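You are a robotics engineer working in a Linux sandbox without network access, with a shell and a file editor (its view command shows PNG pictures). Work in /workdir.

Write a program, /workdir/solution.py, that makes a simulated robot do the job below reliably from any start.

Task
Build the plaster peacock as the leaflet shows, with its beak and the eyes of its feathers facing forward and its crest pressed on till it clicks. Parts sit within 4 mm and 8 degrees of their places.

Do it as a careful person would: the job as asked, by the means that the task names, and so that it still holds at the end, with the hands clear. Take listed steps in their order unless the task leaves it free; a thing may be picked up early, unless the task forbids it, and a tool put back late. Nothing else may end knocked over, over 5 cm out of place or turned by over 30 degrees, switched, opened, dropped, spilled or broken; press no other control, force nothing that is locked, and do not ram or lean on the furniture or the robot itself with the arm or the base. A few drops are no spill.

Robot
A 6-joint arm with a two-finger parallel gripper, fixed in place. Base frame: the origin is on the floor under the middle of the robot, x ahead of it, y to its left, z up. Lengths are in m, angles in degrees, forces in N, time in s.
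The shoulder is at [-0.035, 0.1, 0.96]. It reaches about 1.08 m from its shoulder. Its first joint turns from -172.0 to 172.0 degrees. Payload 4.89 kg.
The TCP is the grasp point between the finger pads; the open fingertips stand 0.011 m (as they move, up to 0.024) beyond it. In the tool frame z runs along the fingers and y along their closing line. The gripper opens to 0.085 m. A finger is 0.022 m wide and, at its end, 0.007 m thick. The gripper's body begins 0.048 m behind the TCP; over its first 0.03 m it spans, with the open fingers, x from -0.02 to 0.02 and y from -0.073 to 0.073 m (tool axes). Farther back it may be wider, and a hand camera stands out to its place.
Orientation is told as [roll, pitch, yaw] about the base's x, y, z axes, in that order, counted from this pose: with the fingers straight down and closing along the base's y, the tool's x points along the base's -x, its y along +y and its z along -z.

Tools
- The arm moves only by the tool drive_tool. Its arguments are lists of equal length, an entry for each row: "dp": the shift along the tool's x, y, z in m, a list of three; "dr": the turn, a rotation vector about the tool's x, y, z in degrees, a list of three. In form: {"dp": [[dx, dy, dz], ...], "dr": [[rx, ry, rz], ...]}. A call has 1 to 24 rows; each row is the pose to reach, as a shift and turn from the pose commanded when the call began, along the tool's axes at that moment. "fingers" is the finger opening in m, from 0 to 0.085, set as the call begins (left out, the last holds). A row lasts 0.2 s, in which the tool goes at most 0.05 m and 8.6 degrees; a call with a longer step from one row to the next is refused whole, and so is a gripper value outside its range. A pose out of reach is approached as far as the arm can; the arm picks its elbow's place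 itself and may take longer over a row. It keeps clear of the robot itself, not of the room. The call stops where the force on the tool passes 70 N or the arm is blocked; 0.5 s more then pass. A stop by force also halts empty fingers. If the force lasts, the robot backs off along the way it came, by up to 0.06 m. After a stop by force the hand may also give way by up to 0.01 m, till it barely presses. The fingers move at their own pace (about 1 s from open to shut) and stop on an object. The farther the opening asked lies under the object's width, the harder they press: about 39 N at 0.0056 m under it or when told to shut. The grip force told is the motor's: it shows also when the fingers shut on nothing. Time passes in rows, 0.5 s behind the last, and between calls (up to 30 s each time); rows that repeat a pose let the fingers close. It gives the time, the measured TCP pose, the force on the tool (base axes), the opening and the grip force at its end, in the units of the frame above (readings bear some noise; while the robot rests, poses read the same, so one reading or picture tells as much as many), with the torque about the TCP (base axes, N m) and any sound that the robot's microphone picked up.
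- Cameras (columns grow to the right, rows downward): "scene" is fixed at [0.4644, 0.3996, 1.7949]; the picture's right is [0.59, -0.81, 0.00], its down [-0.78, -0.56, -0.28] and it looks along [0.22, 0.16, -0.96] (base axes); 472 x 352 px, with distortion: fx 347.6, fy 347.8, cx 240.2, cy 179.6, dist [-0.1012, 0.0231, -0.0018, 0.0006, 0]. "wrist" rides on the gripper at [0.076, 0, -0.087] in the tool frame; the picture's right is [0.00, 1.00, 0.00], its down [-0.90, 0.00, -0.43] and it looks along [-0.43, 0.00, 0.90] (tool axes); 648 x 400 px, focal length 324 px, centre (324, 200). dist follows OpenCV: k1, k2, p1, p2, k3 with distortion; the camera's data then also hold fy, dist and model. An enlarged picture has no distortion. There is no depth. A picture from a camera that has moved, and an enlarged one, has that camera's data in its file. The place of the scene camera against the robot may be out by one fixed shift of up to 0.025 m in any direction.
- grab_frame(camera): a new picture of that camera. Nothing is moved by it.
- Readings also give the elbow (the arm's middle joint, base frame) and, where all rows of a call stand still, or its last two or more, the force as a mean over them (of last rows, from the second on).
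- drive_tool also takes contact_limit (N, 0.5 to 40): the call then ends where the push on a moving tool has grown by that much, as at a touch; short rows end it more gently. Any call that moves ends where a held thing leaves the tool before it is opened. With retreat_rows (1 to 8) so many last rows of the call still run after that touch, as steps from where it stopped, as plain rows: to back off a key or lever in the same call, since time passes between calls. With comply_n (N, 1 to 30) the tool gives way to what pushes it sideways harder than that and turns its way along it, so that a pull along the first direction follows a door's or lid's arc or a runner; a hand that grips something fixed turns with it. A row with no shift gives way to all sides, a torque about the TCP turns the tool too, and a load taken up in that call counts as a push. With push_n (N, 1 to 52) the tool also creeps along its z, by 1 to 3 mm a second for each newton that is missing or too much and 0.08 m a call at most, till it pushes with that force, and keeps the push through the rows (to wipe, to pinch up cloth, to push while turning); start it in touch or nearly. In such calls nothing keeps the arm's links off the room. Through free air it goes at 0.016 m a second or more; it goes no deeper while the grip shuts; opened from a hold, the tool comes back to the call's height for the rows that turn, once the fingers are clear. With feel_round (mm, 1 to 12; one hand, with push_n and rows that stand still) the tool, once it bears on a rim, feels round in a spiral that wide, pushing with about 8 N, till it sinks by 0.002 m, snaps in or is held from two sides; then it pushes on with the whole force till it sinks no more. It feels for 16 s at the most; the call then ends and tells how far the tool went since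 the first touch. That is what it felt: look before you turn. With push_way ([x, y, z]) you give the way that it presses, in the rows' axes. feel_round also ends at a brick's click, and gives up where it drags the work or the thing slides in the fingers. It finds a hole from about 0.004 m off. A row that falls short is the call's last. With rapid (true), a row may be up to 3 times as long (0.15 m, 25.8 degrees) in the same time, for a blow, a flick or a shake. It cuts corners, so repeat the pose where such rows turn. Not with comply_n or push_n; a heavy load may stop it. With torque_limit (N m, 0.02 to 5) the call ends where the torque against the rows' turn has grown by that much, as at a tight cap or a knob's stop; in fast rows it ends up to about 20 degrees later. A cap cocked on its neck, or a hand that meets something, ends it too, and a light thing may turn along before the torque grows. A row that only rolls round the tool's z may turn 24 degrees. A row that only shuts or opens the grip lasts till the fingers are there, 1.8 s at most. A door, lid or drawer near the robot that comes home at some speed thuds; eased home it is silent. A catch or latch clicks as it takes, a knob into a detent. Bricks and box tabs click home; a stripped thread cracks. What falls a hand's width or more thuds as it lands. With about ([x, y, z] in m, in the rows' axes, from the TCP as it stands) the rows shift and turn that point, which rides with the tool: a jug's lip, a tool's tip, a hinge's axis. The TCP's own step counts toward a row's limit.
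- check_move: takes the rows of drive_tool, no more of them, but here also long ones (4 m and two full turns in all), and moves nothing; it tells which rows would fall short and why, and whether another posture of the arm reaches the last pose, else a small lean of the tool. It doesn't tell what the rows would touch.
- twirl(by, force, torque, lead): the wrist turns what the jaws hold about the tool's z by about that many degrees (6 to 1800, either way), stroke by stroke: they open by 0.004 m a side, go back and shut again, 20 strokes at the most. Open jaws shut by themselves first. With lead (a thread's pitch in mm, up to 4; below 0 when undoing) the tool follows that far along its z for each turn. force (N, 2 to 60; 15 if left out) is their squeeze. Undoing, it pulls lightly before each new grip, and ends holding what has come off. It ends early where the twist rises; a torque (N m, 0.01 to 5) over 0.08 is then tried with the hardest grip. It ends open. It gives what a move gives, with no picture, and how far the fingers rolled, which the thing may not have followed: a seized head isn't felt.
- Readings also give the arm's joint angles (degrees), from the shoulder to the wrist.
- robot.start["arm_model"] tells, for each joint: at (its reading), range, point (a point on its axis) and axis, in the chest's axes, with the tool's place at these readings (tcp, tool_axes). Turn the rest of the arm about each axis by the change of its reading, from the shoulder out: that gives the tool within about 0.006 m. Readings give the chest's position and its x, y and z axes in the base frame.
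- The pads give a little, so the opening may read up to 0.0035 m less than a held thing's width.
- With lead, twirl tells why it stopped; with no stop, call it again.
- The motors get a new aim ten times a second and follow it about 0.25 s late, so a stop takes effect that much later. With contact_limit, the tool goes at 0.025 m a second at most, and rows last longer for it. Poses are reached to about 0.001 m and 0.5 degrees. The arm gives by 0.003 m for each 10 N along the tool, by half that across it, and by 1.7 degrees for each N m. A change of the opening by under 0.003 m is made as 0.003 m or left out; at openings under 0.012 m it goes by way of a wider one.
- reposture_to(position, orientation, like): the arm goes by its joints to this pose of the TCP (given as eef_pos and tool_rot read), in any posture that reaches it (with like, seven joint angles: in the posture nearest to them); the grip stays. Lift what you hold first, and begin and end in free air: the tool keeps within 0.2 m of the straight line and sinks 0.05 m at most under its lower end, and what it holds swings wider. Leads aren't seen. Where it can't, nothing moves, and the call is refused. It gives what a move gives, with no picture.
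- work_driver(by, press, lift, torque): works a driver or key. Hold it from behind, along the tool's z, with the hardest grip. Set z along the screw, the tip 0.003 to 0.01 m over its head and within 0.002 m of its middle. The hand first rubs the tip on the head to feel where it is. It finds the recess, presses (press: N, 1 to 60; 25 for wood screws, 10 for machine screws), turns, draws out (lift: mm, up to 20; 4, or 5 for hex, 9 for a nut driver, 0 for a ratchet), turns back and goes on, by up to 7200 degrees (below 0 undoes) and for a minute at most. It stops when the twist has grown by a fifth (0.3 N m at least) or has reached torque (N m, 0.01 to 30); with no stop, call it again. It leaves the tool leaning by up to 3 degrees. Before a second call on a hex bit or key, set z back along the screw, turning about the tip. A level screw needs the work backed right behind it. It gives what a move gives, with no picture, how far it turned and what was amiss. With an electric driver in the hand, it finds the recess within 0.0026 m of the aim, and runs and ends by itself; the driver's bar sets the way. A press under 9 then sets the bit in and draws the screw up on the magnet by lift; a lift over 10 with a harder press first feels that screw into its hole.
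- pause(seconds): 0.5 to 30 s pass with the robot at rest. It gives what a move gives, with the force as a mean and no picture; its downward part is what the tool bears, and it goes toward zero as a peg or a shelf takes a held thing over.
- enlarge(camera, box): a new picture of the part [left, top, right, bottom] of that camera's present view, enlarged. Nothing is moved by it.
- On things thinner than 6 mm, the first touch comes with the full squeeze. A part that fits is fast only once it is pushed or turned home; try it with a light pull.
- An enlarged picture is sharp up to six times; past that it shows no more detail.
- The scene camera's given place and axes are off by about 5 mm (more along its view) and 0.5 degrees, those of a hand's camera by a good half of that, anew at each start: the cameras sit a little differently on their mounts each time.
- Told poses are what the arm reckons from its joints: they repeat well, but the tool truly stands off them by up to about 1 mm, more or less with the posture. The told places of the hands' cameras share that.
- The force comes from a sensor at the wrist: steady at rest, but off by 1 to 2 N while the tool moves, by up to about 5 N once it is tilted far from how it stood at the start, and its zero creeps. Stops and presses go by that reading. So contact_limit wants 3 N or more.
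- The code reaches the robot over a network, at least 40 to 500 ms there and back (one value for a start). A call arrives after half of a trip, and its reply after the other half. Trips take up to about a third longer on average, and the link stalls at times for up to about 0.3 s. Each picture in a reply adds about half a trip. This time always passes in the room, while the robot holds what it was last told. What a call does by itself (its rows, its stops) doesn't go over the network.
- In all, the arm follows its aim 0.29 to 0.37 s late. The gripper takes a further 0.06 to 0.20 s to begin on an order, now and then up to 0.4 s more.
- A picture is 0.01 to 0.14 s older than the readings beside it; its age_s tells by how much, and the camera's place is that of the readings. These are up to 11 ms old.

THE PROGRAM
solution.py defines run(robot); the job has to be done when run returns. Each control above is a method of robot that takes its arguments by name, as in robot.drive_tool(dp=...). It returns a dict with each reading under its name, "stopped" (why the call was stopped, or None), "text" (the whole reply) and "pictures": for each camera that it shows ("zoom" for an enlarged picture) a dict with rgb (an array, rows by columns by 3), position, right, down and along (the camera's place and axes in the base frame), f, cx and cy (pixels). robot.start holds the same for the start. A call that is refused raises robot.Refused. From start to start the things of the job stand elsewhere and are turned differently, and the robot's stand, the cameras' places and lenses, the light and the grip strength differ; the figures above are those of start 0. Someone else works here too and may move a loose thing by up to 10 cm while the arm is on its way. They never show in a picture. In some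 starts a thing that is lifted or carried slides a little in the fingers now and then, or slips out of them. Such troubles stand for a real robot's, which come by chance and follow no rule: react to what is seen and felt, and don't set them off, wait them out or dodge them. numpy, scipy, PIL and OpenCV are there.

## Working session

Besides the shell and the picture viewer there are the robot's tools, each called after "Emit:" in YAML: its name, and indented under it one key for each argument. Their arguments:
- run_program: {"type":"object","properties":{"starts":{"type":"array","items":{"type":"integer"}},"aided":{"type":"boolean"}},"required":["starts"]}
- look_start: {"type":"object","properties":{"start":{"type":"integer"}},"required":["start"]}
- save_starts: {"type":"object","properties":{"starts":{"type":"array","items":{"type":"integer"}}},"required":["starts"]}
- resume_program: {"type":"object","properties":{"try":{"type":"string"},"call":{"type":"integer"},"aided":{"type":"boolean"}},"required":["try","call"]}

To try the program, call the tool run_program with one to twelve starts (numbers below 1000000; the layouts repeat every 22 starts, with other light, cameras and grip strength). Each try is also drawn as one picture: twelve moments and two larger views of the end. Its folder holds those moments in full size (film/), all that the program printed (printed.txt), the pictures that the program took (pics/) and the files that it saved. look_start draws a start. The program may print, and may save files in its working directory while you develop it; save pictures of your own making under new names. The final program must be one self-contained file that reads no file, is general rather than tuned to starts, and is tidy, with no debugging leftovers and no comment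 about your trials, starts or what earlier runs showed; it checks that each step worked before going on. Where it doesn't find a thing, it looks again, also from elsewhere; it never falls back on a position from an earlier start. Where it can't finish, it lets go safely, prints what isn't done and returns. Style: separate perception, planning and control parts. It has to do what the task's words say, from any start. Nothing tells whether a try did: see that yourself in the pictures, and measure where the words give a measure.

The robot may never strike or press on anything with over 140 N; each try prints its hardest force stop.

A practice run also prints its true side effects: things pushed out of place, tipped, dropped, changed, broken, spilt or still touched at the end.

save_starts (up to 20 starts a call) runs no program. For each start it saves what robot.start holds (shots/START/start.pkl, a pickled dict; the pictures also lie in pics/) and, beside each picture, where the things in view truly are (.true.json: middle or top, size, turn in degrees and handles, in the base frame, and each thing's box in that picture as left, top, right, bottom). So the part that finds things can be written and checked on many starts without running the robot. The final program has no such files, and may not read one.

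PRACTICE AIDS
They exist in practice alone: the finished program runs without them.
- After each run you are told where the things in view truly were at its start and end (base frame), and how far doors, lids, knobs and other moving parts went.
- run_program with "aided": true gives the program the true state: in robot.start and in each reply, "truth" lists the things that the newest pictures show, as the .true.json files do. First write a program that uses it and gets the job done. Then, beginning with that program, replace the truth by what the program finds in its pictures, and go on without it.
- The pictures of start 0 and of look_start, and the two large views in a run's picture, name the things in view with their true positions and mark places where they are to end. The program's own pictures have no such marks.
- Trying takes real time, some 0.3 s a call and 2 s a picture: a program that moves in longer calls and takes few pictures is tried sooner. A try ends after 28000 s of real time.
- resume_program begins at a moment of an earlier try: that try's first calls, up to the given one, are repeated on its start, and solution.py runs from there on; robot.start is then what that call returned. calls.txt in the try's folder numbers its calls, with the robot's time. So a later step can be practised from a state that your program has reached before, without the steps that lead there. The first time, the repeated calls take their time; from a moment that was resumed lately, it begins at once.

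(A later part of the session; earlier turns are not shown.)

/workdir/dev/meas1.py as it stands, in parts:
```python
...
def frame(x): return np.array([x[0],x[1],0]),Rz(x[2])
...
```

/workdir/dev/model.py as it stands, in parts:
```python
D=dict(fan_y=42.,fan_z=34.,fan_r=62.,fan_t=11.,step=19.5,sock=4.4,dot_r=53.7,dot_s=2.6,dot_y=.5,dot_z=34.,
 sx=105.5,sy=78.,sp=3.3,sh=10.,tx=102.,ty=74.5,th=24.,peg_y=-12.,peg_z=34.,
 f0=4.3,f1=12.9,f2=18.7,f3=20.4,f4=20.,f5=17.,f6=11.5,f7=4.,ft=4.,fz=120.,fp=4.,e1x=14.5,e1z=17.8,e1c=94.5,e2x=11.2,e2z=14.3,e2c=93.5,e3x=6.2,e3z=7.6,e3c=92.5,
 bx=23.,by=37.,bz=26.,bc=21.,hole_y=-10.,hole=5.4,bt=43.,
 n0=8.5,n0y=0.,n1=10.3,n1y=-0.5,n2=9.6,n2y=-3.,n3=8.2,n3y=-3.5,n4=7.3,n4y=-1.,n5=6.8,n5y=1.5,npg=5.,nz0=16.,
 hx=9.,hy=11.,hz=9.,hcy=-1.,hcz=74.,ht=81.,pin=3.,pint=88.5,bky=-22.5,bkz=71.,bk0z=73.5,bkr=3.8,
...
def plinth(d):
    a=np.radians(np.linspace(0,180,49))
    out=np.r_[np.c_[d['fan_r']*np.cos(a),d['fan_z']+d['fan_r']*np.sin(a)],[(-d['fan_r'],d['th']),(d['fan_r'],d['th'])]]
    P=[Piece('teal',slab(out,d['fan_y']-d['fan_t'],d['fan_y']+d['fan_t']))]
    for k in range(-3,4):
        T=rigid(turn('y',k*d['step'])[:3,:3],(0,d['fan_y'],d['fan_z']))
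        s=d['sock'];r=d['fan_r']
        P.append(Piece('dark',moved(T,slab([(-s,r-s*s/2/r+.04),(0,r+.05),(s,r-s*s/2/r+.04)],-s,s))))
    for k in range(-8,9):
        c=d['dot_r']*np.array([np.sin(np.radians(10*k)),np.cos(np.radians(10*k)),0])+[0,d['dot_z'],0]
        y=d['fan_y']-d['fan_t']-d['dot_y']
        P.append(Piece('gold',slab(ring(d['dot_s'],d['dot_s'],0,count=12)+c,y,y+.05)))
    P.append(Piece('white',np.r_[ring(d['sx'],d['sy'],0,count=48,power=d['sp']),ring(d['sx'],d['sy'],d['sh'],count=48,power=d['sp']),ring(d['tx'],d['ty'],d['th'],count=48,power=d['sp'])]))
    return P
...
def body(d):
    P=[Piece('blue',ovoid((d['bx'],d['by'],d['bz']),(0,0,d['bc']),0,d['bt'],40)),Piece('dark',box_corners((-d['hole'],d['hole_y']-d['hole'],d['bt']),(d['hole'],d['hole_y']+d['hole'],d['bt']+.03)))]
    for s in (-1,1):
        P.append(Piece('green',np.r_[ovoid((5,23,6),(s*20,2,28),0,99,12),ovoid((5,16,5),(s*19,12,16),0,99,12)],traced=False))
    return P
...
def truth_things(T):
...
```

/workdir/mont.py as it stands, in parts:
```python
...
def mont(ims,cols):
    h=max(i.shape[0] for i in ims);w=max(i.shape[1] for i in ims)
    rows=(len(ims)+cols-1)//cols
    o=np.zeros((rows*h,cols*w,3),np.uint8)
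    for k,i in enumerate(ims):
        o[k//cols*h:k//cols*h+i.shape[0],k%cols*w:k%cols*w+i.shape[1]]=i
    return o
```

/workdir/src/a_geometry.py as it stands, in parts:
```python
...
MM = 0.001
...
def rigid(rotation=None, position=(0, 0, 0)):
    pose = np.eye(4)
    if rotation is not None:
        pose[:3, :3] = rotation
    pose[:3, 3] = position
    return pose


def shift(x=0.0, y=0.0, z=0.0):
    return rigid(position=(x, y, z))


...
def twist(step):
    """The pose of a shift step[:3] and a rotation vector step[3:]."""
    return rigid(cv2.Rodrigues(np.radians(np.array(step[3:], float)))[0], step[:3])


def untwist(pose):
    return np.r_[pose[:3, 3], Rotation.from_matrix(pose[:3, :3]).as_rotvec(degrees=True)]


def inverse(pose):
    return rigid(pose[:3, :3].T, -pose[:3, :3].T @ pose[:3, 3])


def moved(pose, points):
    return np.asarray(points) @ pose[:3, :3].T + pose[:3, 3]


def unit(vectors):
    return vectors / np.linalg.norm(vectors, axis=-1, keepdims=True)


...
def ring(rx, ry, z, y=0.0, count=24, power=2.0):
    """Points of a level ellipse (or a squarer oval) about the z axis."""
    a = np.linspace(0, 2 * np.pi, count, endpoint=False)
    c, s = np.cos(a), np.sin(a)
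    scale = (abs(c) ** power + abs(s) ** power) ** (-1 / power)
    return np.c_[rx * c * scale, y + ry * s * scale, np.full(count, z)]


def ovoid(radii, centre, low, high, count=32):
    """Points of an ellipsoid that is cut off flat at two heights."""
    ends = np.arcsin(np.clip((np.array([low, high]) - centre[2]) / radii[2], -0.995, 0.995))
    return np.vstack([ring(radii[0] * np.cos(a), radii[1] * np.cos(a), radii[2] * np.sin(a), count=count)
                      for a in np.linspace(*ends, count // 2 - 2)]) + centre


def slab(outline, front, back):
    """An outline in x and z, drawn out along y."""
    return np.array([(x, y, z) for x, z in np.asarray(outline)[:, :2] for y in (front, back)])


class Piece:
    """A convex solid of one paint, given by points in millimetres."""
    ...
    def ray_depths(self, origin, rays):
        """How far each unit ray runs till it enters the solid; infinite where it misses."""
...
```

```bash
cd /workdir; cat > src/c1_fit.py <<'E'


# ============================================================================
# Perception: pictures, paints, and fitting a model's edges to a picture
# ============================================================================

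# Hue, its tolerance and the least saturation of the coloured paints.
HUES = {"blue": (222, 22, 0.33), "green": (127, 26, 0.33), "teal": (177, 24, 0.28), "pink": (336, 20, 0.3),
        "purple": (274, 24, 0.28), "yellow": (47, 16, 0.64), "gold": (44, 24, 0.6), "table": (28, 16, 0.17)}


def ramp(value, middle, width):
    return np.clip((value - middle) / width + 0.5, 0, 1)


def likeness(paint, hsv):
    """How much colours look like a paint: 0 to 1, or a relative brightness for the plain paints."""
    hue, saturation, value = hsv[..., 0], hsv[..., 1], hsv[..., 2]
    if paint == "dark":
        return -np.log(value + 0.06)
    if paint == "wood":
        return 2.5 * np.log(value + 0.06)
    if paint == "white":
        return ramp(-saturation, -0.22, 0.16) * ramp(value, 0.22, 0.1)
    middle, tolerance, least = HUES[paint]
    like = ramp(-abs((hue - middle + 180) % 360 - 180), -tolerance, 10) * ramp(saturation, least, 0.14)
    if paint in ("gold", "yellow"):
        glint = ramp(value, 0.9, 0.08) * ramp(-abs(hue - 58), -15, 6) * ramp(saturation, 0.1, 0.1)
        like = np.maximum(like, glint)
    return like


class Picture:
    """An undistorted picture with its camera; columns and rows count from the picture's corner."""

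    def __init__(self, data, correction=np.eye(4), hand=None):
        axes = np.array([data["right"], data["down"], data["along"]]).T
        self.told = rigid(Rotation.from_matrix(axes).as_matrix(), data["position"])
        self.camera = self.told @ correction
        self.f, self.centre = data["f"], np.array([data["cx"], data["cy"]])
        self.rgb = cv2.GaussianBlur(np.asarray(data["rgb"], np.float32) / 255, (0, 0), 0.7)
        self.size = np.array(self.rgb.shape[1::-1])
        self.hand = [hand] if hand else []

    def project(self, points, camera=None):
        local = moved(inverse(self.camera if camera is None else camera), points)
        return self.centre + self.f * local[..., :2] / np.maximum(local[..., 2:], 0.01)

    def rays(self, pixels):
        flat = (pixels - self.centre) / self.f
        return unit(np.concatenate([flat, np.ones(flat.shape[:-1] + (1,))], -1)) @ self.camera[:3, :3].T

    def on_level(self, pixels, height):
        """Where the pixels' rays meet a level plane."""
        rays = self.rays(pixels)
        return self.camera[:3, 3] + rays * (height - self.camera[2, 3]) / np.minimum(rays[..., 2:], -1e-3)

    def shows(self, pixels, border=0):
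        return ((pixels >= border) & (pixels < self.size - border)).all(-1)

    def pixels_per_metre(self, point):
        return self.f / np.linalg.norm(point - self.camera[:3, 3])

    def colours(self, pixels):
        at = (pixels - 0.5).astype(np.float32)
        return cv2.remap(self.rgb, at[..., 0], at[..., 1], cv2.INTER_LINEAR, borderMode=cv2.BORDER_REPLICATE)

    def mask(self, *paints):
        hsv = cv2.cvtColor(self.rgb, cv2.COLOR_RGB2HSV)
        return np.max([likeness(paint, hsv) for paint in paints], axis=0) > 0.5

    def first_hits(self, pixels, things):
        """For each pixel the depth, the thing and the paint that it should show."""
        rays = self.rays(pixels)
        depths = np.full(len(rays), np.inf)
        owners, paints = np.full(len(rays), None), np.full(len(rays), "", "U8")
        for thing in things:
            back = inverse(thing.pose)
            origin, local = moved(back, self.camera[:3, 3]), rays @ back[:3, :3].T
            for piece in thing.kind.pieces:
                here = piece.ray_depths(origin, local)
                nearer = here < depths
                depths[nearer], owners[nearer], paints[nearer] = here[nearer], thing, piece.paint
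        return depths, owners, paints


class Edges:
    """The edges that a thing should show in a picture, and where they are found within `reach` metres."""

    def __init__(self, thing, picture, others, reach):
        self.picture = picture
        self.scale = picture.pixels_per_metre(moved(thing.pose, thing.kind.centre))
        self._predict(thing, others)
        self.found, self.seen = self.pixels.copy(), np.zeros(len(self.pixels), bool)
        if len(self.pixels):
            self._search(max(reach * self.scale, 2.5))

    def _predict(self, thing, others):
        picture, rows = self.picture, []
        spacing = max(3.0, thing.kind.radius * self.scale / 28)
        for piece in thing.kind.pieces:
            if not piece.traced:
                continue
            flat = picture.project(moved(thing.pose, piece.points))
            order = cv2.convexHull(flat.astype(np.float32), returnPoints=False).ravel()
            a, b = order, np.roll(order, -1)
            lengths = np.linalg.norm(flat[b] - flat[a], axis=1) + 1e-9
            ends = np.cumsum(lengths)
            count = int(np.clip(ends[-1] / spacing, 4, 400))
            along = (np.arange(count) + 0.5) * ends[-1] / count
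            side = np.searchsorted(ends, along)
            share = 1 - (ends[side] - along)[:, None] / lengths[side, None]
            tangents = (flat[b] - flat[a])[side] / lengths[side, None]
            rows.append((piece.points[a[side]] * (1 - share) + piece.points[b[side]] * share,
                         tangents[:, ::-1] * [1, -1], np.full(count, piece.paint, "U8")))
        points, normals, paints = (np.concatenate(column) for column in zip(*rows))
        world = moved(thing.pose, points)
        pixels = picture.project(world)
        own = np.linalg.norm(world - picture.camera[:3, 3], axis=1)
        probes = np.concatenate([pixels + normals * offset for offset in (-0.8, 0.8, 3.0)])
        things = [thing] + [other for other in others if other is not thing] + picture.hand
        depths, owners, met = (column.reshape(3, -1) for column in picture.first_hits(probes, things))
        covered = ((owners[1:] != thing) & (depths[1:] < own - 3 * MM)).any(0)
        keep = (picture.shows(pixels, 4) & (owners[0] == thing) & (met[0] == paints) & ~covered
                & (depths[0] > own - thing.kind.bulge) & (met[1] != paints) & (met[2] != paints))
        self.points, self.normals, self.paints = points[keep], normals[keep], paints[keep]
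        self.pixels = pixels[keep]

    def _search(self, reach):
        offsets = np.arange(-np.ceil(reach) - 3, np.ceil(reach) + 3.1, 0.5)
        line = self.pixels[:, None] + offsets[None, :, None] * self.normals[:, None]
        sideways = self.normals[:, None, ::-1] * [1, -1]
        profile = np.mean([self.picture.colours(line + k * sideways) for k in (-1, 0, 1)], axis=0)
        hsv = cv2.cvtColor(profile, cv2.COLOR_RGB2HSV)
        like = np.zeros(profile.shape[:2])
        for paint in set(self.paints):
            like[self.paints == paint] = likeness(paint, hsv[self.paints == paint])
        inner = offsets[3:-3]
        fall = like[:, :-6] - like[:, 6:]
        slope = np.linalg.norm(profile[:, 2:-4] - profile[:, 4:-2], axis=2)
        score = np.clip(fall, 0, 1) * np.sqrt(slope) * np.exp(-0.5 * (inner / reach) ** 2)
        best = score.argmax(1)
        near = abs(inner - inner[best, None]) < 1.1
        best = np.where(near, slope, 0).argmax(1)
        near = abs(inner - inner[best, None]) < 1.1
        weights = near * (slope + 1e-6) ** 2
        self.found = self.pixels + self.normals * ((weights @ inner) / weights.sum(1))[:, None]
        self.seen = np.where(near, fall, 0).max(1) > 0.35

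    def misses(self, pose, camera=None):
        """By how many pixels the model at this pose misses each edge that was found."""
        flat = self.picture.project(moved(pose, self.points[self.seen]), camera)
        return ((flat - self.found[self.seen]) * self.normals[self.seen]).sum(1)

    def residuals(self, pose, camera, reach):
        noise = np.hypot(0.4, 0.1 * MM * self.scale)
        width = max(1.5 * noise, reach * self.scale / 3)
        misses = self.misses(pose, camera)
        softened = np.sign(misses) * width * np.sqrt(np.log1p((misses / width) ** 2))
        return softened / noise / np.sqrt(max(1.0, len(misses) / 40))

    def matched(self, pose):
        return (abs(self.misses(pose)) < np.hypot(1.0, 0.45 * MM * self.scale)).sum()


def fit(thing, pictures, others, spread, reaches=(4 * MM, 2 * MM, 1 * MM, 0.6 * MM), pivot=None):
    """Moves the thing to where the pictures show it; returns the share of its edges that agree.

    `spread` tells how far it may be off along and about the axes of the `pivot` frame.
    """
    start, spread, step = thing.pose, np.asarray(spread, float), np.zeros(6)
    pivot = start if pivot is None else pivot
    rest = inverse(pivot) @ start
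    for reach in reaches:
        edges = [Edges(thing, picture, others, reach) for picture in pictures]

        def residuals(x):
            pose = pivot @ twist(x * spread) @ rest
            return np.concatenate([x] + [e.residuals(pose, None, reach) for e in edges])

        step = least_squares(residuals, step, max_nfev=12, xtol=1e-4, ftol=1e-4).x
        thing.pose = pivot @ twist(step * spread) @ rest
    return sum(e.matched(thing.pose) for e in edges) / max(sum(len(e.points) for e in edges), 20)


def calibrate(plinth, pictures, others):
    """Finds the hand camera's error on its mount from pictures of the plinth; returns the correction."""
    spread = np.array([20 * MM, 20 * MM, 10 * MM, 0.05, 0.05, 5, 3 * MM, 3 * MM, 4 * MM, 0.4, 0.4, 0.4])
    start, step = plinth.pose, np.zeros(12)
    for reach in np.array([6, 5, 3, 2, 1, 1]) * MM:
        edges = [Edges(plinth, picture, others, reach) for picture in pictures]

        def residuals(x):
            pose, correction = start @ twist((x * spread)[:6]), twist((x * spread)[6:])
            return np.concatenate([3 * x] + [e.residuals(pose, e.picture.told @ correction, max(reach, 2 * MM))
                                             for e in edges])

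        step = least_squares(residuals, step, max_nfev=15).x
        plinth.pose, correction = start @ twist((step * spread)[:6]), twist((step * spread)[6:])
        for picture in pictures:
            picture.camera = picture.told @ correction
    return correction
E
cat > dev/viz.py <<'E'
def overlay(pic,things,others=(),reach=.001,k=1):
    im=cv2.resize((pic.rgb[:,:,::-1]*255).astype(np.uint8),None,fx=k,fy=k,interpolation=cv2.INTER_CUBIC)
    for t in things:
        e=Edges(t,pic,list(things)+list(others),reach)
        for p,f,s in zip(e.pixels,e.found,e.seen):
            ok=s and np.linalg.norm(p-f)<np.hypot(1,.00045*e.scale)
            cv2.circle(im,tuple(((p*k-.5)*16).astype(int)),14,(0,255,0) if ok else (0,0,255),-1,cv2.LINE_AA,4)
    return im
E
cat > dev/refine.py <<'E'
import pickle,glob,sys,time
sys.path.insert(0,'.');from mont import mont
for f in ('src/a_geometry.py','src/c1_fit.py','dev/model.py','dev/viz.py'): exec(open(f).read())
np.set_printoptions(precision=2,suppress=True,linewidth=170)
import os
if os.path.exists('dev/D.pkl'): D.update(pickle.load(open('dev/D.pkl','rb')))
class Kind:
    def __init__(s,pieces):
        s.pieces=pieces;P=np.vstack([p.points for p in pieces if p.traced]);s.centre=(P.min(0)+P.max(0))/2;s.radius=np.linalg.norm(P-s.centre,axis=1).max();s.bulge=.012
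class Thing:
    def __init__(s,name,kind,pose): s.name,s.kind,s.pose=name,kind,pose
def mk(n,d):
    P=globals()[n](d)
    if n=='plinth': P[-1].traced=False
    return Kind(P)
def load(f):
    T,log=pickle.load(open(f,'rb'))
    if isinstance(T,dict): T=list(T.values())
    th=[Thing(n,mk(n,D) if n=='plinth' else Kind(P),p) for n,P,p in truth_things(T)]
    pics=[(l[0],Picture(l[3])) for l in log if l[0]!='scene']
    pl=[t for t in th if t.name=='plinth'][0]; p0=pl.pose
    c=calibrate(pl,[p for n,p in pics if n=='plinth'],th)
    for n,p in pics: p.camera=p.told@c
    return th,pics,c,untwist(inverse(p0)@pl.pose)
if __name__=='__main__':
  for f in sorted(glob.glob('data/*.pkl')):
    t0=time.time();th,pics,c,e=load(f)
    sc=[1e3]*3+[1]*3
    pl=[t for t in th if t.name=='plinth'][0]
    per=[]
    for n,p in pics:
        if n=='plinth':
            t=Thing('x',pl.kind,pl.pose); q=fit(t,[p],[],[.005,.005,.005,.01,.01,2],pivot=pl.pose@shift(0,.042,.08)); per.append(np.r_[(moved(t.pose,[0,.042,.08])-moved(pl.pose,[0,.042,.08]))*1e3,q])
    print(f,'cal',untwist(c)*sc,'pl',e*sc,'perview rms',np.sqrt((np.array(per)**2).mean(0)),'%.1fs'%(time.time()-t0))
    for t in th:
        if t.name in('body','neck','crest'):
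            p0=t.pose;q=fit(t,[p for n,p in pics if n==t.name],th,[.005,.005,.005,.01,.01,5 if t.name!='crest' else .001]); print('     ',t.name,untwist(inverse(p0)@t.pose)*sc,round(q,2),end='')
    print()
E
cp runs/005_start3/survey.pkl data/3.pkl; python3 dev/refine.py
```

```text
data/0.pkl cal [ 1.69 -0.71 -3.94 -0.08  0.21 -0.41] pl [-0.71 -0.45 -0.83 -0.02  0.04  0.88] perview rms [1.89 1.9  3.41 0.58] 1.0s
      body [-1.26 -0.85 -0.06  0.    0.    3.4 ] 0.5      neck [-0.89  0.18  0.61  0.   -0.    0.89] 0.79      crest [-0.54 -0.41  0.26 -0.    0.   -0.  ] 0.81
data/11.pkl cal [-0.72 -1.03 -1.16 -0.09  0.14  0.03] pl [ 0.87  1.   -0.85 -0.   -0.03  0.28] perview rms [0.33 0.39 0.7  0.78] 0.7s
      body [-1.57 -1.04 -0.15  0.    0.    4.26] 0.54      neck [-0.02  0.11  0.58  0.    0.    0.65] 0.79      crest [-0.18 -0.59  0.37  0.    0.    0.  ] 0.8
data/13.pkl cal [-0.15 -1.53 -0.53 -0.35  0.08  0.09] pl [-0.35  1.03 -1.4  -0.   -0.02 -0.17] perview rms [0.23 0.35 0.61 0.8 ] 0.8s
      body [-0.19 -0.91  0.29  0.   -0.   -4.28] 0.54      neck [-0.59 -1.46 -0.69  0.   -0.   -0.47] 0.8      crest [ 0.89 -0.87 -1.2  -0.    0.    0.  ] 0.81
data/14.pkl cal [ 0.64 -0.97  6.09 -0.18 -0.07 -0.31] pl [-1.4   0.11 -0.65 -0.02  0.01  0.22] perview rms [0.73 0.25 0.9  0.59] 0.9s
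      body [ 0.68  0.06 -0.04  0.   -0.   -3.76] 0.53      neck [-0.4  -0.34  0.09  0.   -0.    0.09] 0.82      crest [-0.86  0.16  0.06  0.   -0.   -0.  ] 0.83
data/16.pkl cal [ 3.48 -2.7  -6.83 -0.07  0.05 -0.03] pl [-0.27 -0.38 -1.   -0.   -0.03 -0.04] perview rms [0.37 0.51 0.78 0.72] 0.8s
      body [-1.23 -0.2  -0.34  0.    0.    5.1 ] 0.56      neck [ 0.3  -0.96  0.09  0.    0.   -0.24] 0.78      crest [ 1.08  0.87 -0.25  0.    0.   -0.  ] 0.86
data/17.pkl cal [-0.05 -0.33 -3.69  0.26  0.03  0.13] pl [ 0.34 -0.56 -0.93 -0.01 -0.04 -0.4 ] perview rms [0.94 0.99 1.58 0.46] 0.9s
      body [ 0.81 -1.76 -0.33  0.   -0.   -3.41] 0.56      neck [ 0.4   0.61 -0.38  0.   -0.   -0.58] 0.69      crest [-0.28  0.24 -0.51 -0.    0.   -0.  ] 0.84
data/19.pkl cal [ 1.01  2.39 -1.67  0.03  0.13  0.17] pl [ 1.78 -0.3  -1.92  0.01  0.03  0.09] perview rms [1.03 0.73 1.77 0.58] 0.9s
      body [-0.42 -2.85 -0.66  0.   -0.   -3.78] 0.58      neck [-0.37 -1.8  -0.94  0.    0.   -0.35] 0.84      crest [ 0.52 -1.27 -1.56  0.   -0.   -0.  ] 0.81
data/2.pkl cal [ 1.75 -2.09 -5.35  0.21 -0.21 -0.09] pl [-0.21 -0.43  0.38 -0.01  0.01 -0.08] perview rms [0.68 0.73 1.11 0.59] 0.8s
      body [-0.97 -2.25  0.12  0.    0.    4.96] 0.57      neck [ 0.15 -0.35  1.05  0.    0.    0.16] 0.86      crest [-0.67  0.38  0.03  0.   -0.   -0.  ] 0.74
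data/21.pkl cal [ 0.97  2.45 -2.25 -0.22  0.06 -0.06] pl [ 2.25  0.17 -1.44 -0.    0.03 -0.18] perview rms [0.96 0.66 1.82 0.67] 0.8s
      body [ 0.64 -2.71 -0.94  0.    0.    4.47] 0.58      neck [-0.76 -1.53 -0.74 -0.   -0.    0.38] 0.83      crest [-2.03 -0.65 -0.84 -0.   -0.   -0.  ] 0.82
data/3.pkl cal [-0.74 -1.08 -2.91  0.06 -0.    0.2 ] pl [ 0.33  0.7  -0.9  -0.02  0.   -0.32] perview rms [0.61 0.63 1.14 0.57] 1.7s
      body [-0.98 -0.32  0.08  0.01  0.    3.09] 0.52      neck [-0.49  0.72  0.5   0.   -0.   -0.46] 0.8      crest [-1.21  0.56 -0.04 -0.    0.    0.  ] 0.82
data/5.pkl cal [-3.23  2.   -0.76 -0.06  0.31 -0.18] pl [-0.78  0.4  -0.84 -0.01  0.04  0.71] perview rms [1.   0.74 1.64 0.61] 0.9s
      body [-0.4   0.07 -0.27  0.   -0.    4.72] 0.52      neck [ 0.84  1.58  0.18  0.   -0.    1.41] 0.71      crest [ 0.49  0.38 -0.37  0.   -0.    0.  ] 0.85
data/7.pkl cal [-1.5   2.05 -5.99  0.15  0.24  0.04] pl [ 0.81  0.39  0.81 -0.02 -0.    0.01] perview rms [0.3  0.16 0.52 0.61] 0.7s
      body [ 3.4  -2.17  0.47  0.   -0.   -3.86] 0.44      neck [ 0.1  -1.67  1.    0.    0.   -0.71] 0.78      crest [-1.01  0.91  0.26  0.    0.   -0.  ] 0.83
data/8.pkl cal [ 0.6   4.08 -8.73  0.15 -0.15 -0.38] pl [-0.34  0.71  0.1  -0.01  0.01  0.78] perview rms [0.68 0.69 1.25 0.62] 0.8s
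      body [-1.63 -2.52  0.11  0.    0.    4.18] 0.53      crest [-1.06 -0.12 -0.14  0.   -0.   -0.  ] 0.82
```

```bash
cd /workdir; cat > dev/t1.py <<'E'
__name__='x';exec(open('dev/refine.py').read())
ims=[]
for s in (0,17):
    th,pics,c,e=load(f'data/{s}.pkl')
    pl=[t for t in th if t.name=='plinth'][0]
    ims+=[overlay(p,[pl],th) for n,p in pics if n=='plinth'][:3]
th,pics,c,e=load(f'data/3.pkl')
for nm in ('body','neck','crest'):
    t=[t for t in th if t.name==nm][0]; P=[p for n,p in pics if n==nm]
    fit(t,P,th,[.005,.005,.005,.01,.01,5]); ims.append(overlay(P[1],[t],th))
cv2.imwrite('m0.png',mont(ims,3))
E
python3 dev/t1.py
```

```text
(no output)
```

View /workdir/m0.png

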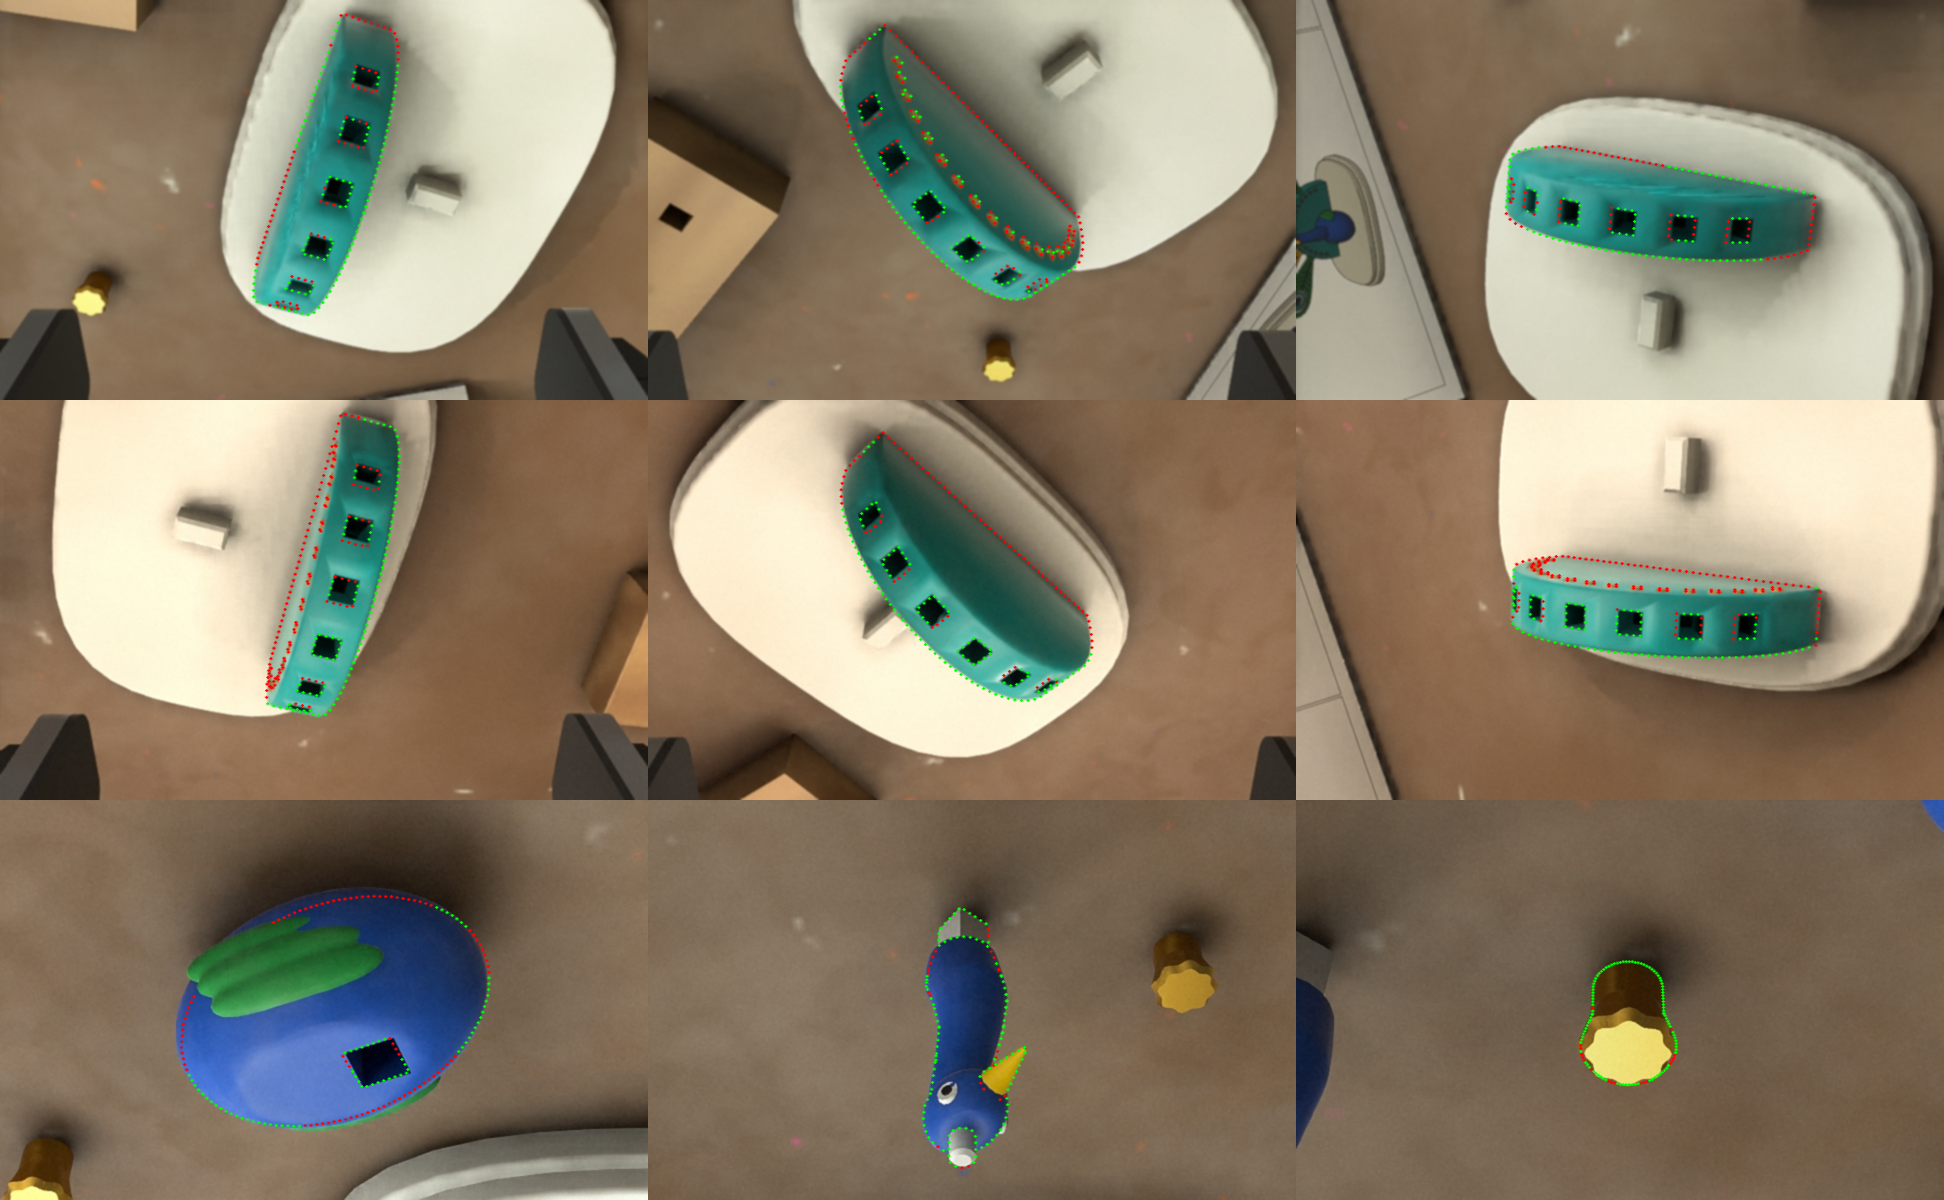

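```bash
cd /workdir; python3 - <<'E'
s=open('dev/model.py').read()
s=s.replace("""    a=np.radians(np.linspace(0,180,49))
    out=np.r_[np.c_[d['fan_r']*np.cos(a),d['fan_z']+d['fan_r']*np.sin(a)],[(-d['fan_r'],d['th']),(d['fan_r'],d['th'])]]
    P=[Piece('teal',slab(out,d['fan_y']-d['fan_t'],d['fan_y']+d['fan_t']))]
""","""    a=np.radians(np.linspace(0,180,49))
    out=np.c_[d['fan_r']*np.cos(a),d['fan_z']+d['fan_r']*np.sin(a)]
    t=d['fan_t'];y=d['fan_y'];b=d['bev'];inn=np.c_[(d['fan_r']-b)*np.cos(a),d['fan_z']+(d['fan_r']-b)*np.sin(a)]
    P=[Piece('teal',np.r_[slab(out[6:-6],y-t+b,y+t-b),slab(inn[6:-6],y-t,y+t)]),Piece('teal',slab(np.r_[out[:7],out[-7:],[(-d['fan_r'],d['th']),(d['fan_r'],d['th'])]],y-t,y+t),traced=False)]
""").replace("D=dict(","D=dict(bev=.6,bpw=2.2,bpw2=2.,fbev=.4,sock_r=62.,hbev=0,").replace("r=d['fan_r']\n","r=max(d['sock_r'],d['fan_r'])\n")
s=s.replace("ovoid((d['bx'],d['by'],d['bz']),(0,0,d['bc']),0,d['bt'],40)","np.vstack([ring(d['bx']*k,d['by']*k,z,count=40,power=d['bpw2']) for z in np.linspace(0,d['bt'],18) for k in [max(.01,1-abs((z-d['bc'])/d['bz'])**d['bpw'])**(1/d['bpw'])]])")
open('dev/model.py','w').write(s)
E
cat > dev/dims.py <<'E'
__name__='x';exec(open('dev/refine.py').read())
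def sdist(poly,q):
    a=poly;b=np.roll(poly,-1,0);t=unit(b-a+1e-12);n=t[:,::-1]*[1,-1]
    return ((q[:,None]-a[None])*n[None]).sum(2).max(1)
def refine(name,keys,sets,iters=3,pick=None,sp=(.003,.003,.003,.3,.3,3),mkf=None):
    mkf=mkf or (lambda d:mk(name,d))
    for it in range(iters):
        K=mkf(D);obs=[]
        for t,pics,th in sets:
            t.kind=K;q=fit(t,pics,th,sp)
            for p in pics:
                rows=[]
                for i,pc in enumerate(K.pieces):
                    if not pc.traced: continue
                    st=[x.traced for x in K.pieces]
                    for x in K.pieces: x.traced=x is pc
                    e=Edges(t,p,th,.0012)
                    for x,s in zip(K.pieces,st): x.traced=s
                    if e.seen.any(): rows.append((i,e.found[e.seen],e.scale))
                obs.append((t,p,rows))
        def res(K,poses):
            out=[]
            for t,p,rows in obs:
                for i,q,sc in rows:
                    fl=p.project(moved(poses[id(t)],K.pieces[i].points)); h=fl[cv2.convexHull(fl.astype(np.float32),returnPoints=False).ravel()]
                    out.append(sdist(h,q)/sc*1e3)
            return np.concatenate(out)
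        poses={id(t):t.pose for t,_,_ in sets}
        own=np.concatenate([[id(t)]*len(q) for t,p,rows in obs for i,q,sc in rows])
        r0=res(K,poses);J=[]
        for k in keys:
            d=dict(D);d[k]+=.05;J.append((res(mkf(d),poses)-r0)/.05)
        pri=[.3]*len(keys)
        for a in range(6):
            st=np.zeros(6);st[a]=sp[a]*.02
            dr=(res(K,{i:p@twist(st) for i,p in poses.items()})-r0)/.02
            for i in poses: J.append(dr*(own==i));pri.append(1.)
        J=np.array(J).T;w=1/(1+(r0/.3)**2)
        H=J.T@(J*w[:,None])+np.diag(pri)*1;x=-np.linalg.solve(H,J.T@(w*r0))
        for k,v in zip(keys,x): D[k]+=float(np.clip(v,-1,1))
        print(name,it,'median',np.median(abs(r0)).round(3),'q',round(q,2),{k:round(D[k],2) for k in keys} if it==iters-1 else '')
if sys.argv[1]=='a':
  for rnd in range(2):
    L=[load(f) for f in sorted(glob.glob('data/*.pkl'))]
    def sets(nm,tag=None): return [(t,[p for n,p in pics if n==(tag or nm)],th) for th,pics,c,e in L for t in th if t.name==nm]
    refine('plinth',['fan_t','bev','step','sock','dot_r','dot_s','dot_y','dot_z'],sets('plinth'),sp=(.003,.003,.003,.01,.01,3))
    print('plinth offset',np.mean([e for _,_,_,e in L],0)*1e3)
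  refine('body',['bx','by','bz','bc','bpw','bpw2','hole_y','hole'],sets('body'),6,sp=(.003,.003,.001,.01,.01,3))
  refine('neck','n0 n0y n1 n1y n2 n2y n3 n3y n4 n4y n5 n5y npg nz0 hx hy hz hcy hcz ht pin bky bkz bk0z bkr'.split(),sets('neck'),4,sp=(.003,.003,.001,.01,.01,3))
  refine('crest','c0 c1 c2 cz0 cz1'.split(),sets('crest'),3,sp=(.003,.003,.001,.01,.01,.01))
  pickle.dump(D,open('dev/D.pkl','wb'))
E
python3 dev/dims.py a; python3 dev/refine.py
```

```text
plinth 0 median 0.22 q 0.71 
plinth 1 median 0.168 q 0.84 
plinth 2 median 0.156 q 0.85 {'fan_t': 10.78, 'bev': 0.82, 'step': 19.78, 'sock': 4.28, 'dot_r': 54.02, 'dot_s': 2.73, 'dot_y': 0.57, 'dot_z': 34.26}
plinth offset [ 0.04  0.25 -0.78  1.72  4.22 27.32]
plinth 0 median 0.147 q 0.85 
plinth 1 median 0.14 q 0.85 
plinth 2 median 0.138 q 0.85 {'fan_t': 10.78, 'bev': 0.81, 'step': 19.85, 'sock': 4.29, 'dot_r': 53.99, 'dot_s': 2.75, 'dot_y': 0.54, 'dot_z': 34.38}
plinth offset [-0.03  0.19 -0.53  1.1   4.69 24.31]
body 0 median 0.429 q 0.57 
body 1 median 0.224 q 0.72 
body 2 median 0.136 q 0.84 
body 3 median 0.126 q 0.88 
body 4 median 0.121 q 0.91 
body 5 median 0.119 q 0.94 {'bx': 24.71, 'by': 36.69, 'bz': 27.35, 'bc': 20.22, 'bpw': 2.04, 'bpw2': 2.01, 'hole_y': -10.99, 'hole': 5.37}
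neck 0 median 0.233 q 0.8 
neck 1 median 0.129 q 0.89 
neck 2 median 0.122 q 0.89 
neck 3 median 0.121 q 0.91 {'n0': 9.26, 'n0y': 0.05, 'n1': 10.61, 'n1y': -0.21, 'n2': 9.55, 'n2y': -3.11, 'n3': 8.06, 'n3y': -2.98, 'n4': 7.1, 'n4y': -0.44, 'n5': 6.75, 'n5y': 2.3, 'npg': 4.83, 'nz0': 17.6, 'hx': 8.83, 'hy': 11.34, 'hz': 9.52, 'hcy': -0.95, 'hcz': 74.21, 'ht': 81.16, 'pin': 3.01, 'bky': -22.48, 'bkz': 70.82, 'bk0z': 73.31, 'bkr': 3.75}
crest 0 median 0.237 q 0.8 
crest 1 median 0.181 q 0.85 
crest 2 median 0.172 q 0.83 {'c0': 6.91, 'c1': 8.96, 'c2': 7.09, 'cz0': 7.74, 'cz1': 15.93}
data/0.pkl cal [ 2.18 -1.25 -2.17 -0.17  0.12  0.16] pl [-1.2  -0.45 -0.6   0.01  0.02  0.24] perview rms [0.1  0.45 0.46 0.87] 0.7s
      body [-0.67 -0.27 -0.44  0.    0.   -0.59] 0.89      neck [-0.88  0.01  0.26 -0.    0.   -0.03] 0.89      crest [-0.5  -0.35  0.85 -0.   -0.   -0.  ] 0.89
data/11.pkl cal [-0.9  -1.08  0.03 -0.1   0.18 -0.06] pl [ 0.69  1.02 -0.51  0.   -0.01  0.35] perview rms [0.26 0.29 0.55 0.91] 0.7s
      body [-0.58 -0.06 -0.26  0.   -0.   -0.26] 0.93      neck [-0.2  -0.34  0.11  0.    0.    0.49] 0.9      crest [-0.16 -0.68  0.88  0.    0.    0.  ] 0.88
data/13.pkl cal [-0.26 -1.59  0.37 -0.37  0.11  0.15] pl [-0.62  1.02 -0.98  0.    0.01 -0.23] perview rms [0.32 0.3  0.55 0.91] 0.6s
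      body [-0.93  0.4  -0.37 -0.    0.   -0.51] 0.96      neck [-0.67 -1.66 -0.67 -0.   -0.   -0.22] 0.92      crest [ 0.96 -0.89 -0.71 -0.    0.   -0.  ] 0.83
data/14.pkl cal [ 0.74 -1.14  7.9  -0.22 -0.09 -0.36] pl [-1.57  0.09 -0.53 -0.01  0.    0.27] perview rms [0.12 0.13 0.26 0.88] 0.7s
      body [-0.03  0.92 -0.46 -0.    0.    0.16] 0.95      neck [-0.35 -0.73  0.18  0.    0.    0.06] 0.9      crest [-0.88  0.17  0.6   0.    0.   -0.  ] 0.88
data/16.pkl cal [ 3.47 -2.73 -5.35 -0.07  0.05  0.05] pl [-0.55 -0.47 -0.73  0.   -0.   -0.17] perview rms [0.23 0.26 0.33 0.89] 0.8s
      body [-0.03  0.93 -0.2   0.    0.   -0.02] 0.94      neck [ 0.39 -1.16 -0.19  0.   -0.    0.09] 0.9      crest [ 0.96  0.91  0.13  0.   -0.   -0.  ] 0.85
data/17.pkl cal [-0.23 -0.15 -1.95  0.3   0.07  0.18] pl [ 0.03 -0.53 -0.71 -0.   -0.   -0.52] perview rms [0.3  0.31 0.59 0.76] 0.7s
      body [ 0.32 -0.73 -0.94 -0.   -0.    0.22] 0.88      neck [ 0.33  0.38 -0.46  0.   -0.   -0.47] 0.76      crest [-0.19  0.27  0.06 -0.    0.   -0.  ] 0.89
data/19.pkl cal [ 1.29  1.06 -0.93 -0.2   0.1   0.18] pl [ 1.66 -0.37 -1.73  0.    0.01  0.12] perview rms [0.14 0.3  0.33 0.78] 0.6s
      body [-0.99 -1.91 -0.95 -0.   -0.   -0.81] 0.88      neck [-0.46 -2.08 -0.91 -0.   -0.   -0.49] 0.92      crest [ 0.49 -1.23 -1.01 -0.   -0.    0.  ] 0.87
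data/2.pkl cal [ 2.04 -2.38 -3.18  0.16 -0.25 -0.11] pl [-0.45 -0.41  0.41 -0.    0.   -0.1 ] perview rms [0.2  0.23 0.47 0.83] 0.7s
      body [ 0.3  -1.29  0.06  0.   -0.    0.36] 0.96      neck [ 0.09 -0.72  0.61  0.    0.   -0.07] 0.96      crest [-0.69  0.34  0.5   0.    0.   -0.  ] 0.78
data/21.pkl cal [ 1.53  1.83 -0.5  -0.34 -0.04  0.2 ] pl [ 2.07  0.01 -1.12  0.    0.01 -0.45] perview rms [0.06 0.14 0.31 0.87] 0.7s
      body [ 1.94 -1.74 -0.93  0.   -0.    0.  ] 0.98      neck [-0.71 -1.63 -0.75 -0.    0.   -0.09] 0.95      crest [-2.01 -0.69 -0.27 -0.   -0.   -0.  ] 0.83
data/3.pkl cal [-0.44 -2.21 -2.47 -0.19 -0.06  0.31] pl [ 0.16  0.77 -0.39  0.    0.01 -0.43] perview rms [0.16 0.32 0.37 0.82] 1.6s
      body [-0.23  0.27 -0.11 -0.   -0.   -0.17] 0.84      neck [-0.47  0.4   0.28 -0.    0.   -0.73] 0.91      crest [-1.32  0.52  0.4  -0.    0.    0.  ] 0.84
data/5.pkl cal [-2.88  1.39  1.02 -0.16  0.27  0.23] pl [-1.02  0.28 -0.66  0.01  0.02  0.21] perview rms [0.25 0.36 0.5  0.89] 0.7s
      body [ 0.07  1.12 -1.06  0.   -0.   -0.14] 0.91      neck [0.84 1.37 0.15 0.   0.   0.86] 0.79      crest [ 0.37  0.54 -0.08  0.   -0.    0.  ] 0.85
data/7.pkl cal [-1.57  1.97 -4.7   0.15  0.26 -0.09] pl [ 0.77  0.45  0.96 -0.   -0.01  0.19] perview rms [0.24 0.36 0.6  0.78] 0.8s
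      body [ 2.09 -1.33  0.41 -0.    0.    0.29] 0.67      neck [ 0.17 -1.91  0.51 -0.    0.    0.03] 0.9      crest [-0.95  0.94  0.61 -0.   -0.    0.  ] 0.85
data/8.pkl cal [ 1.05  3.79 -7.33  0.1  -0.23 -0.54] pl [-0.47  0.7   0.28 -0.   -0.    0.9 ] perview rms [0.15 0.1  0.23 0.86] 0.7s
      body [-0.52 -1.58 -0.04  0.    0.    0.89] 0.96      crest [-1.07 -0.12  0.45  0.   -0.   -0.  ] 0.84
```

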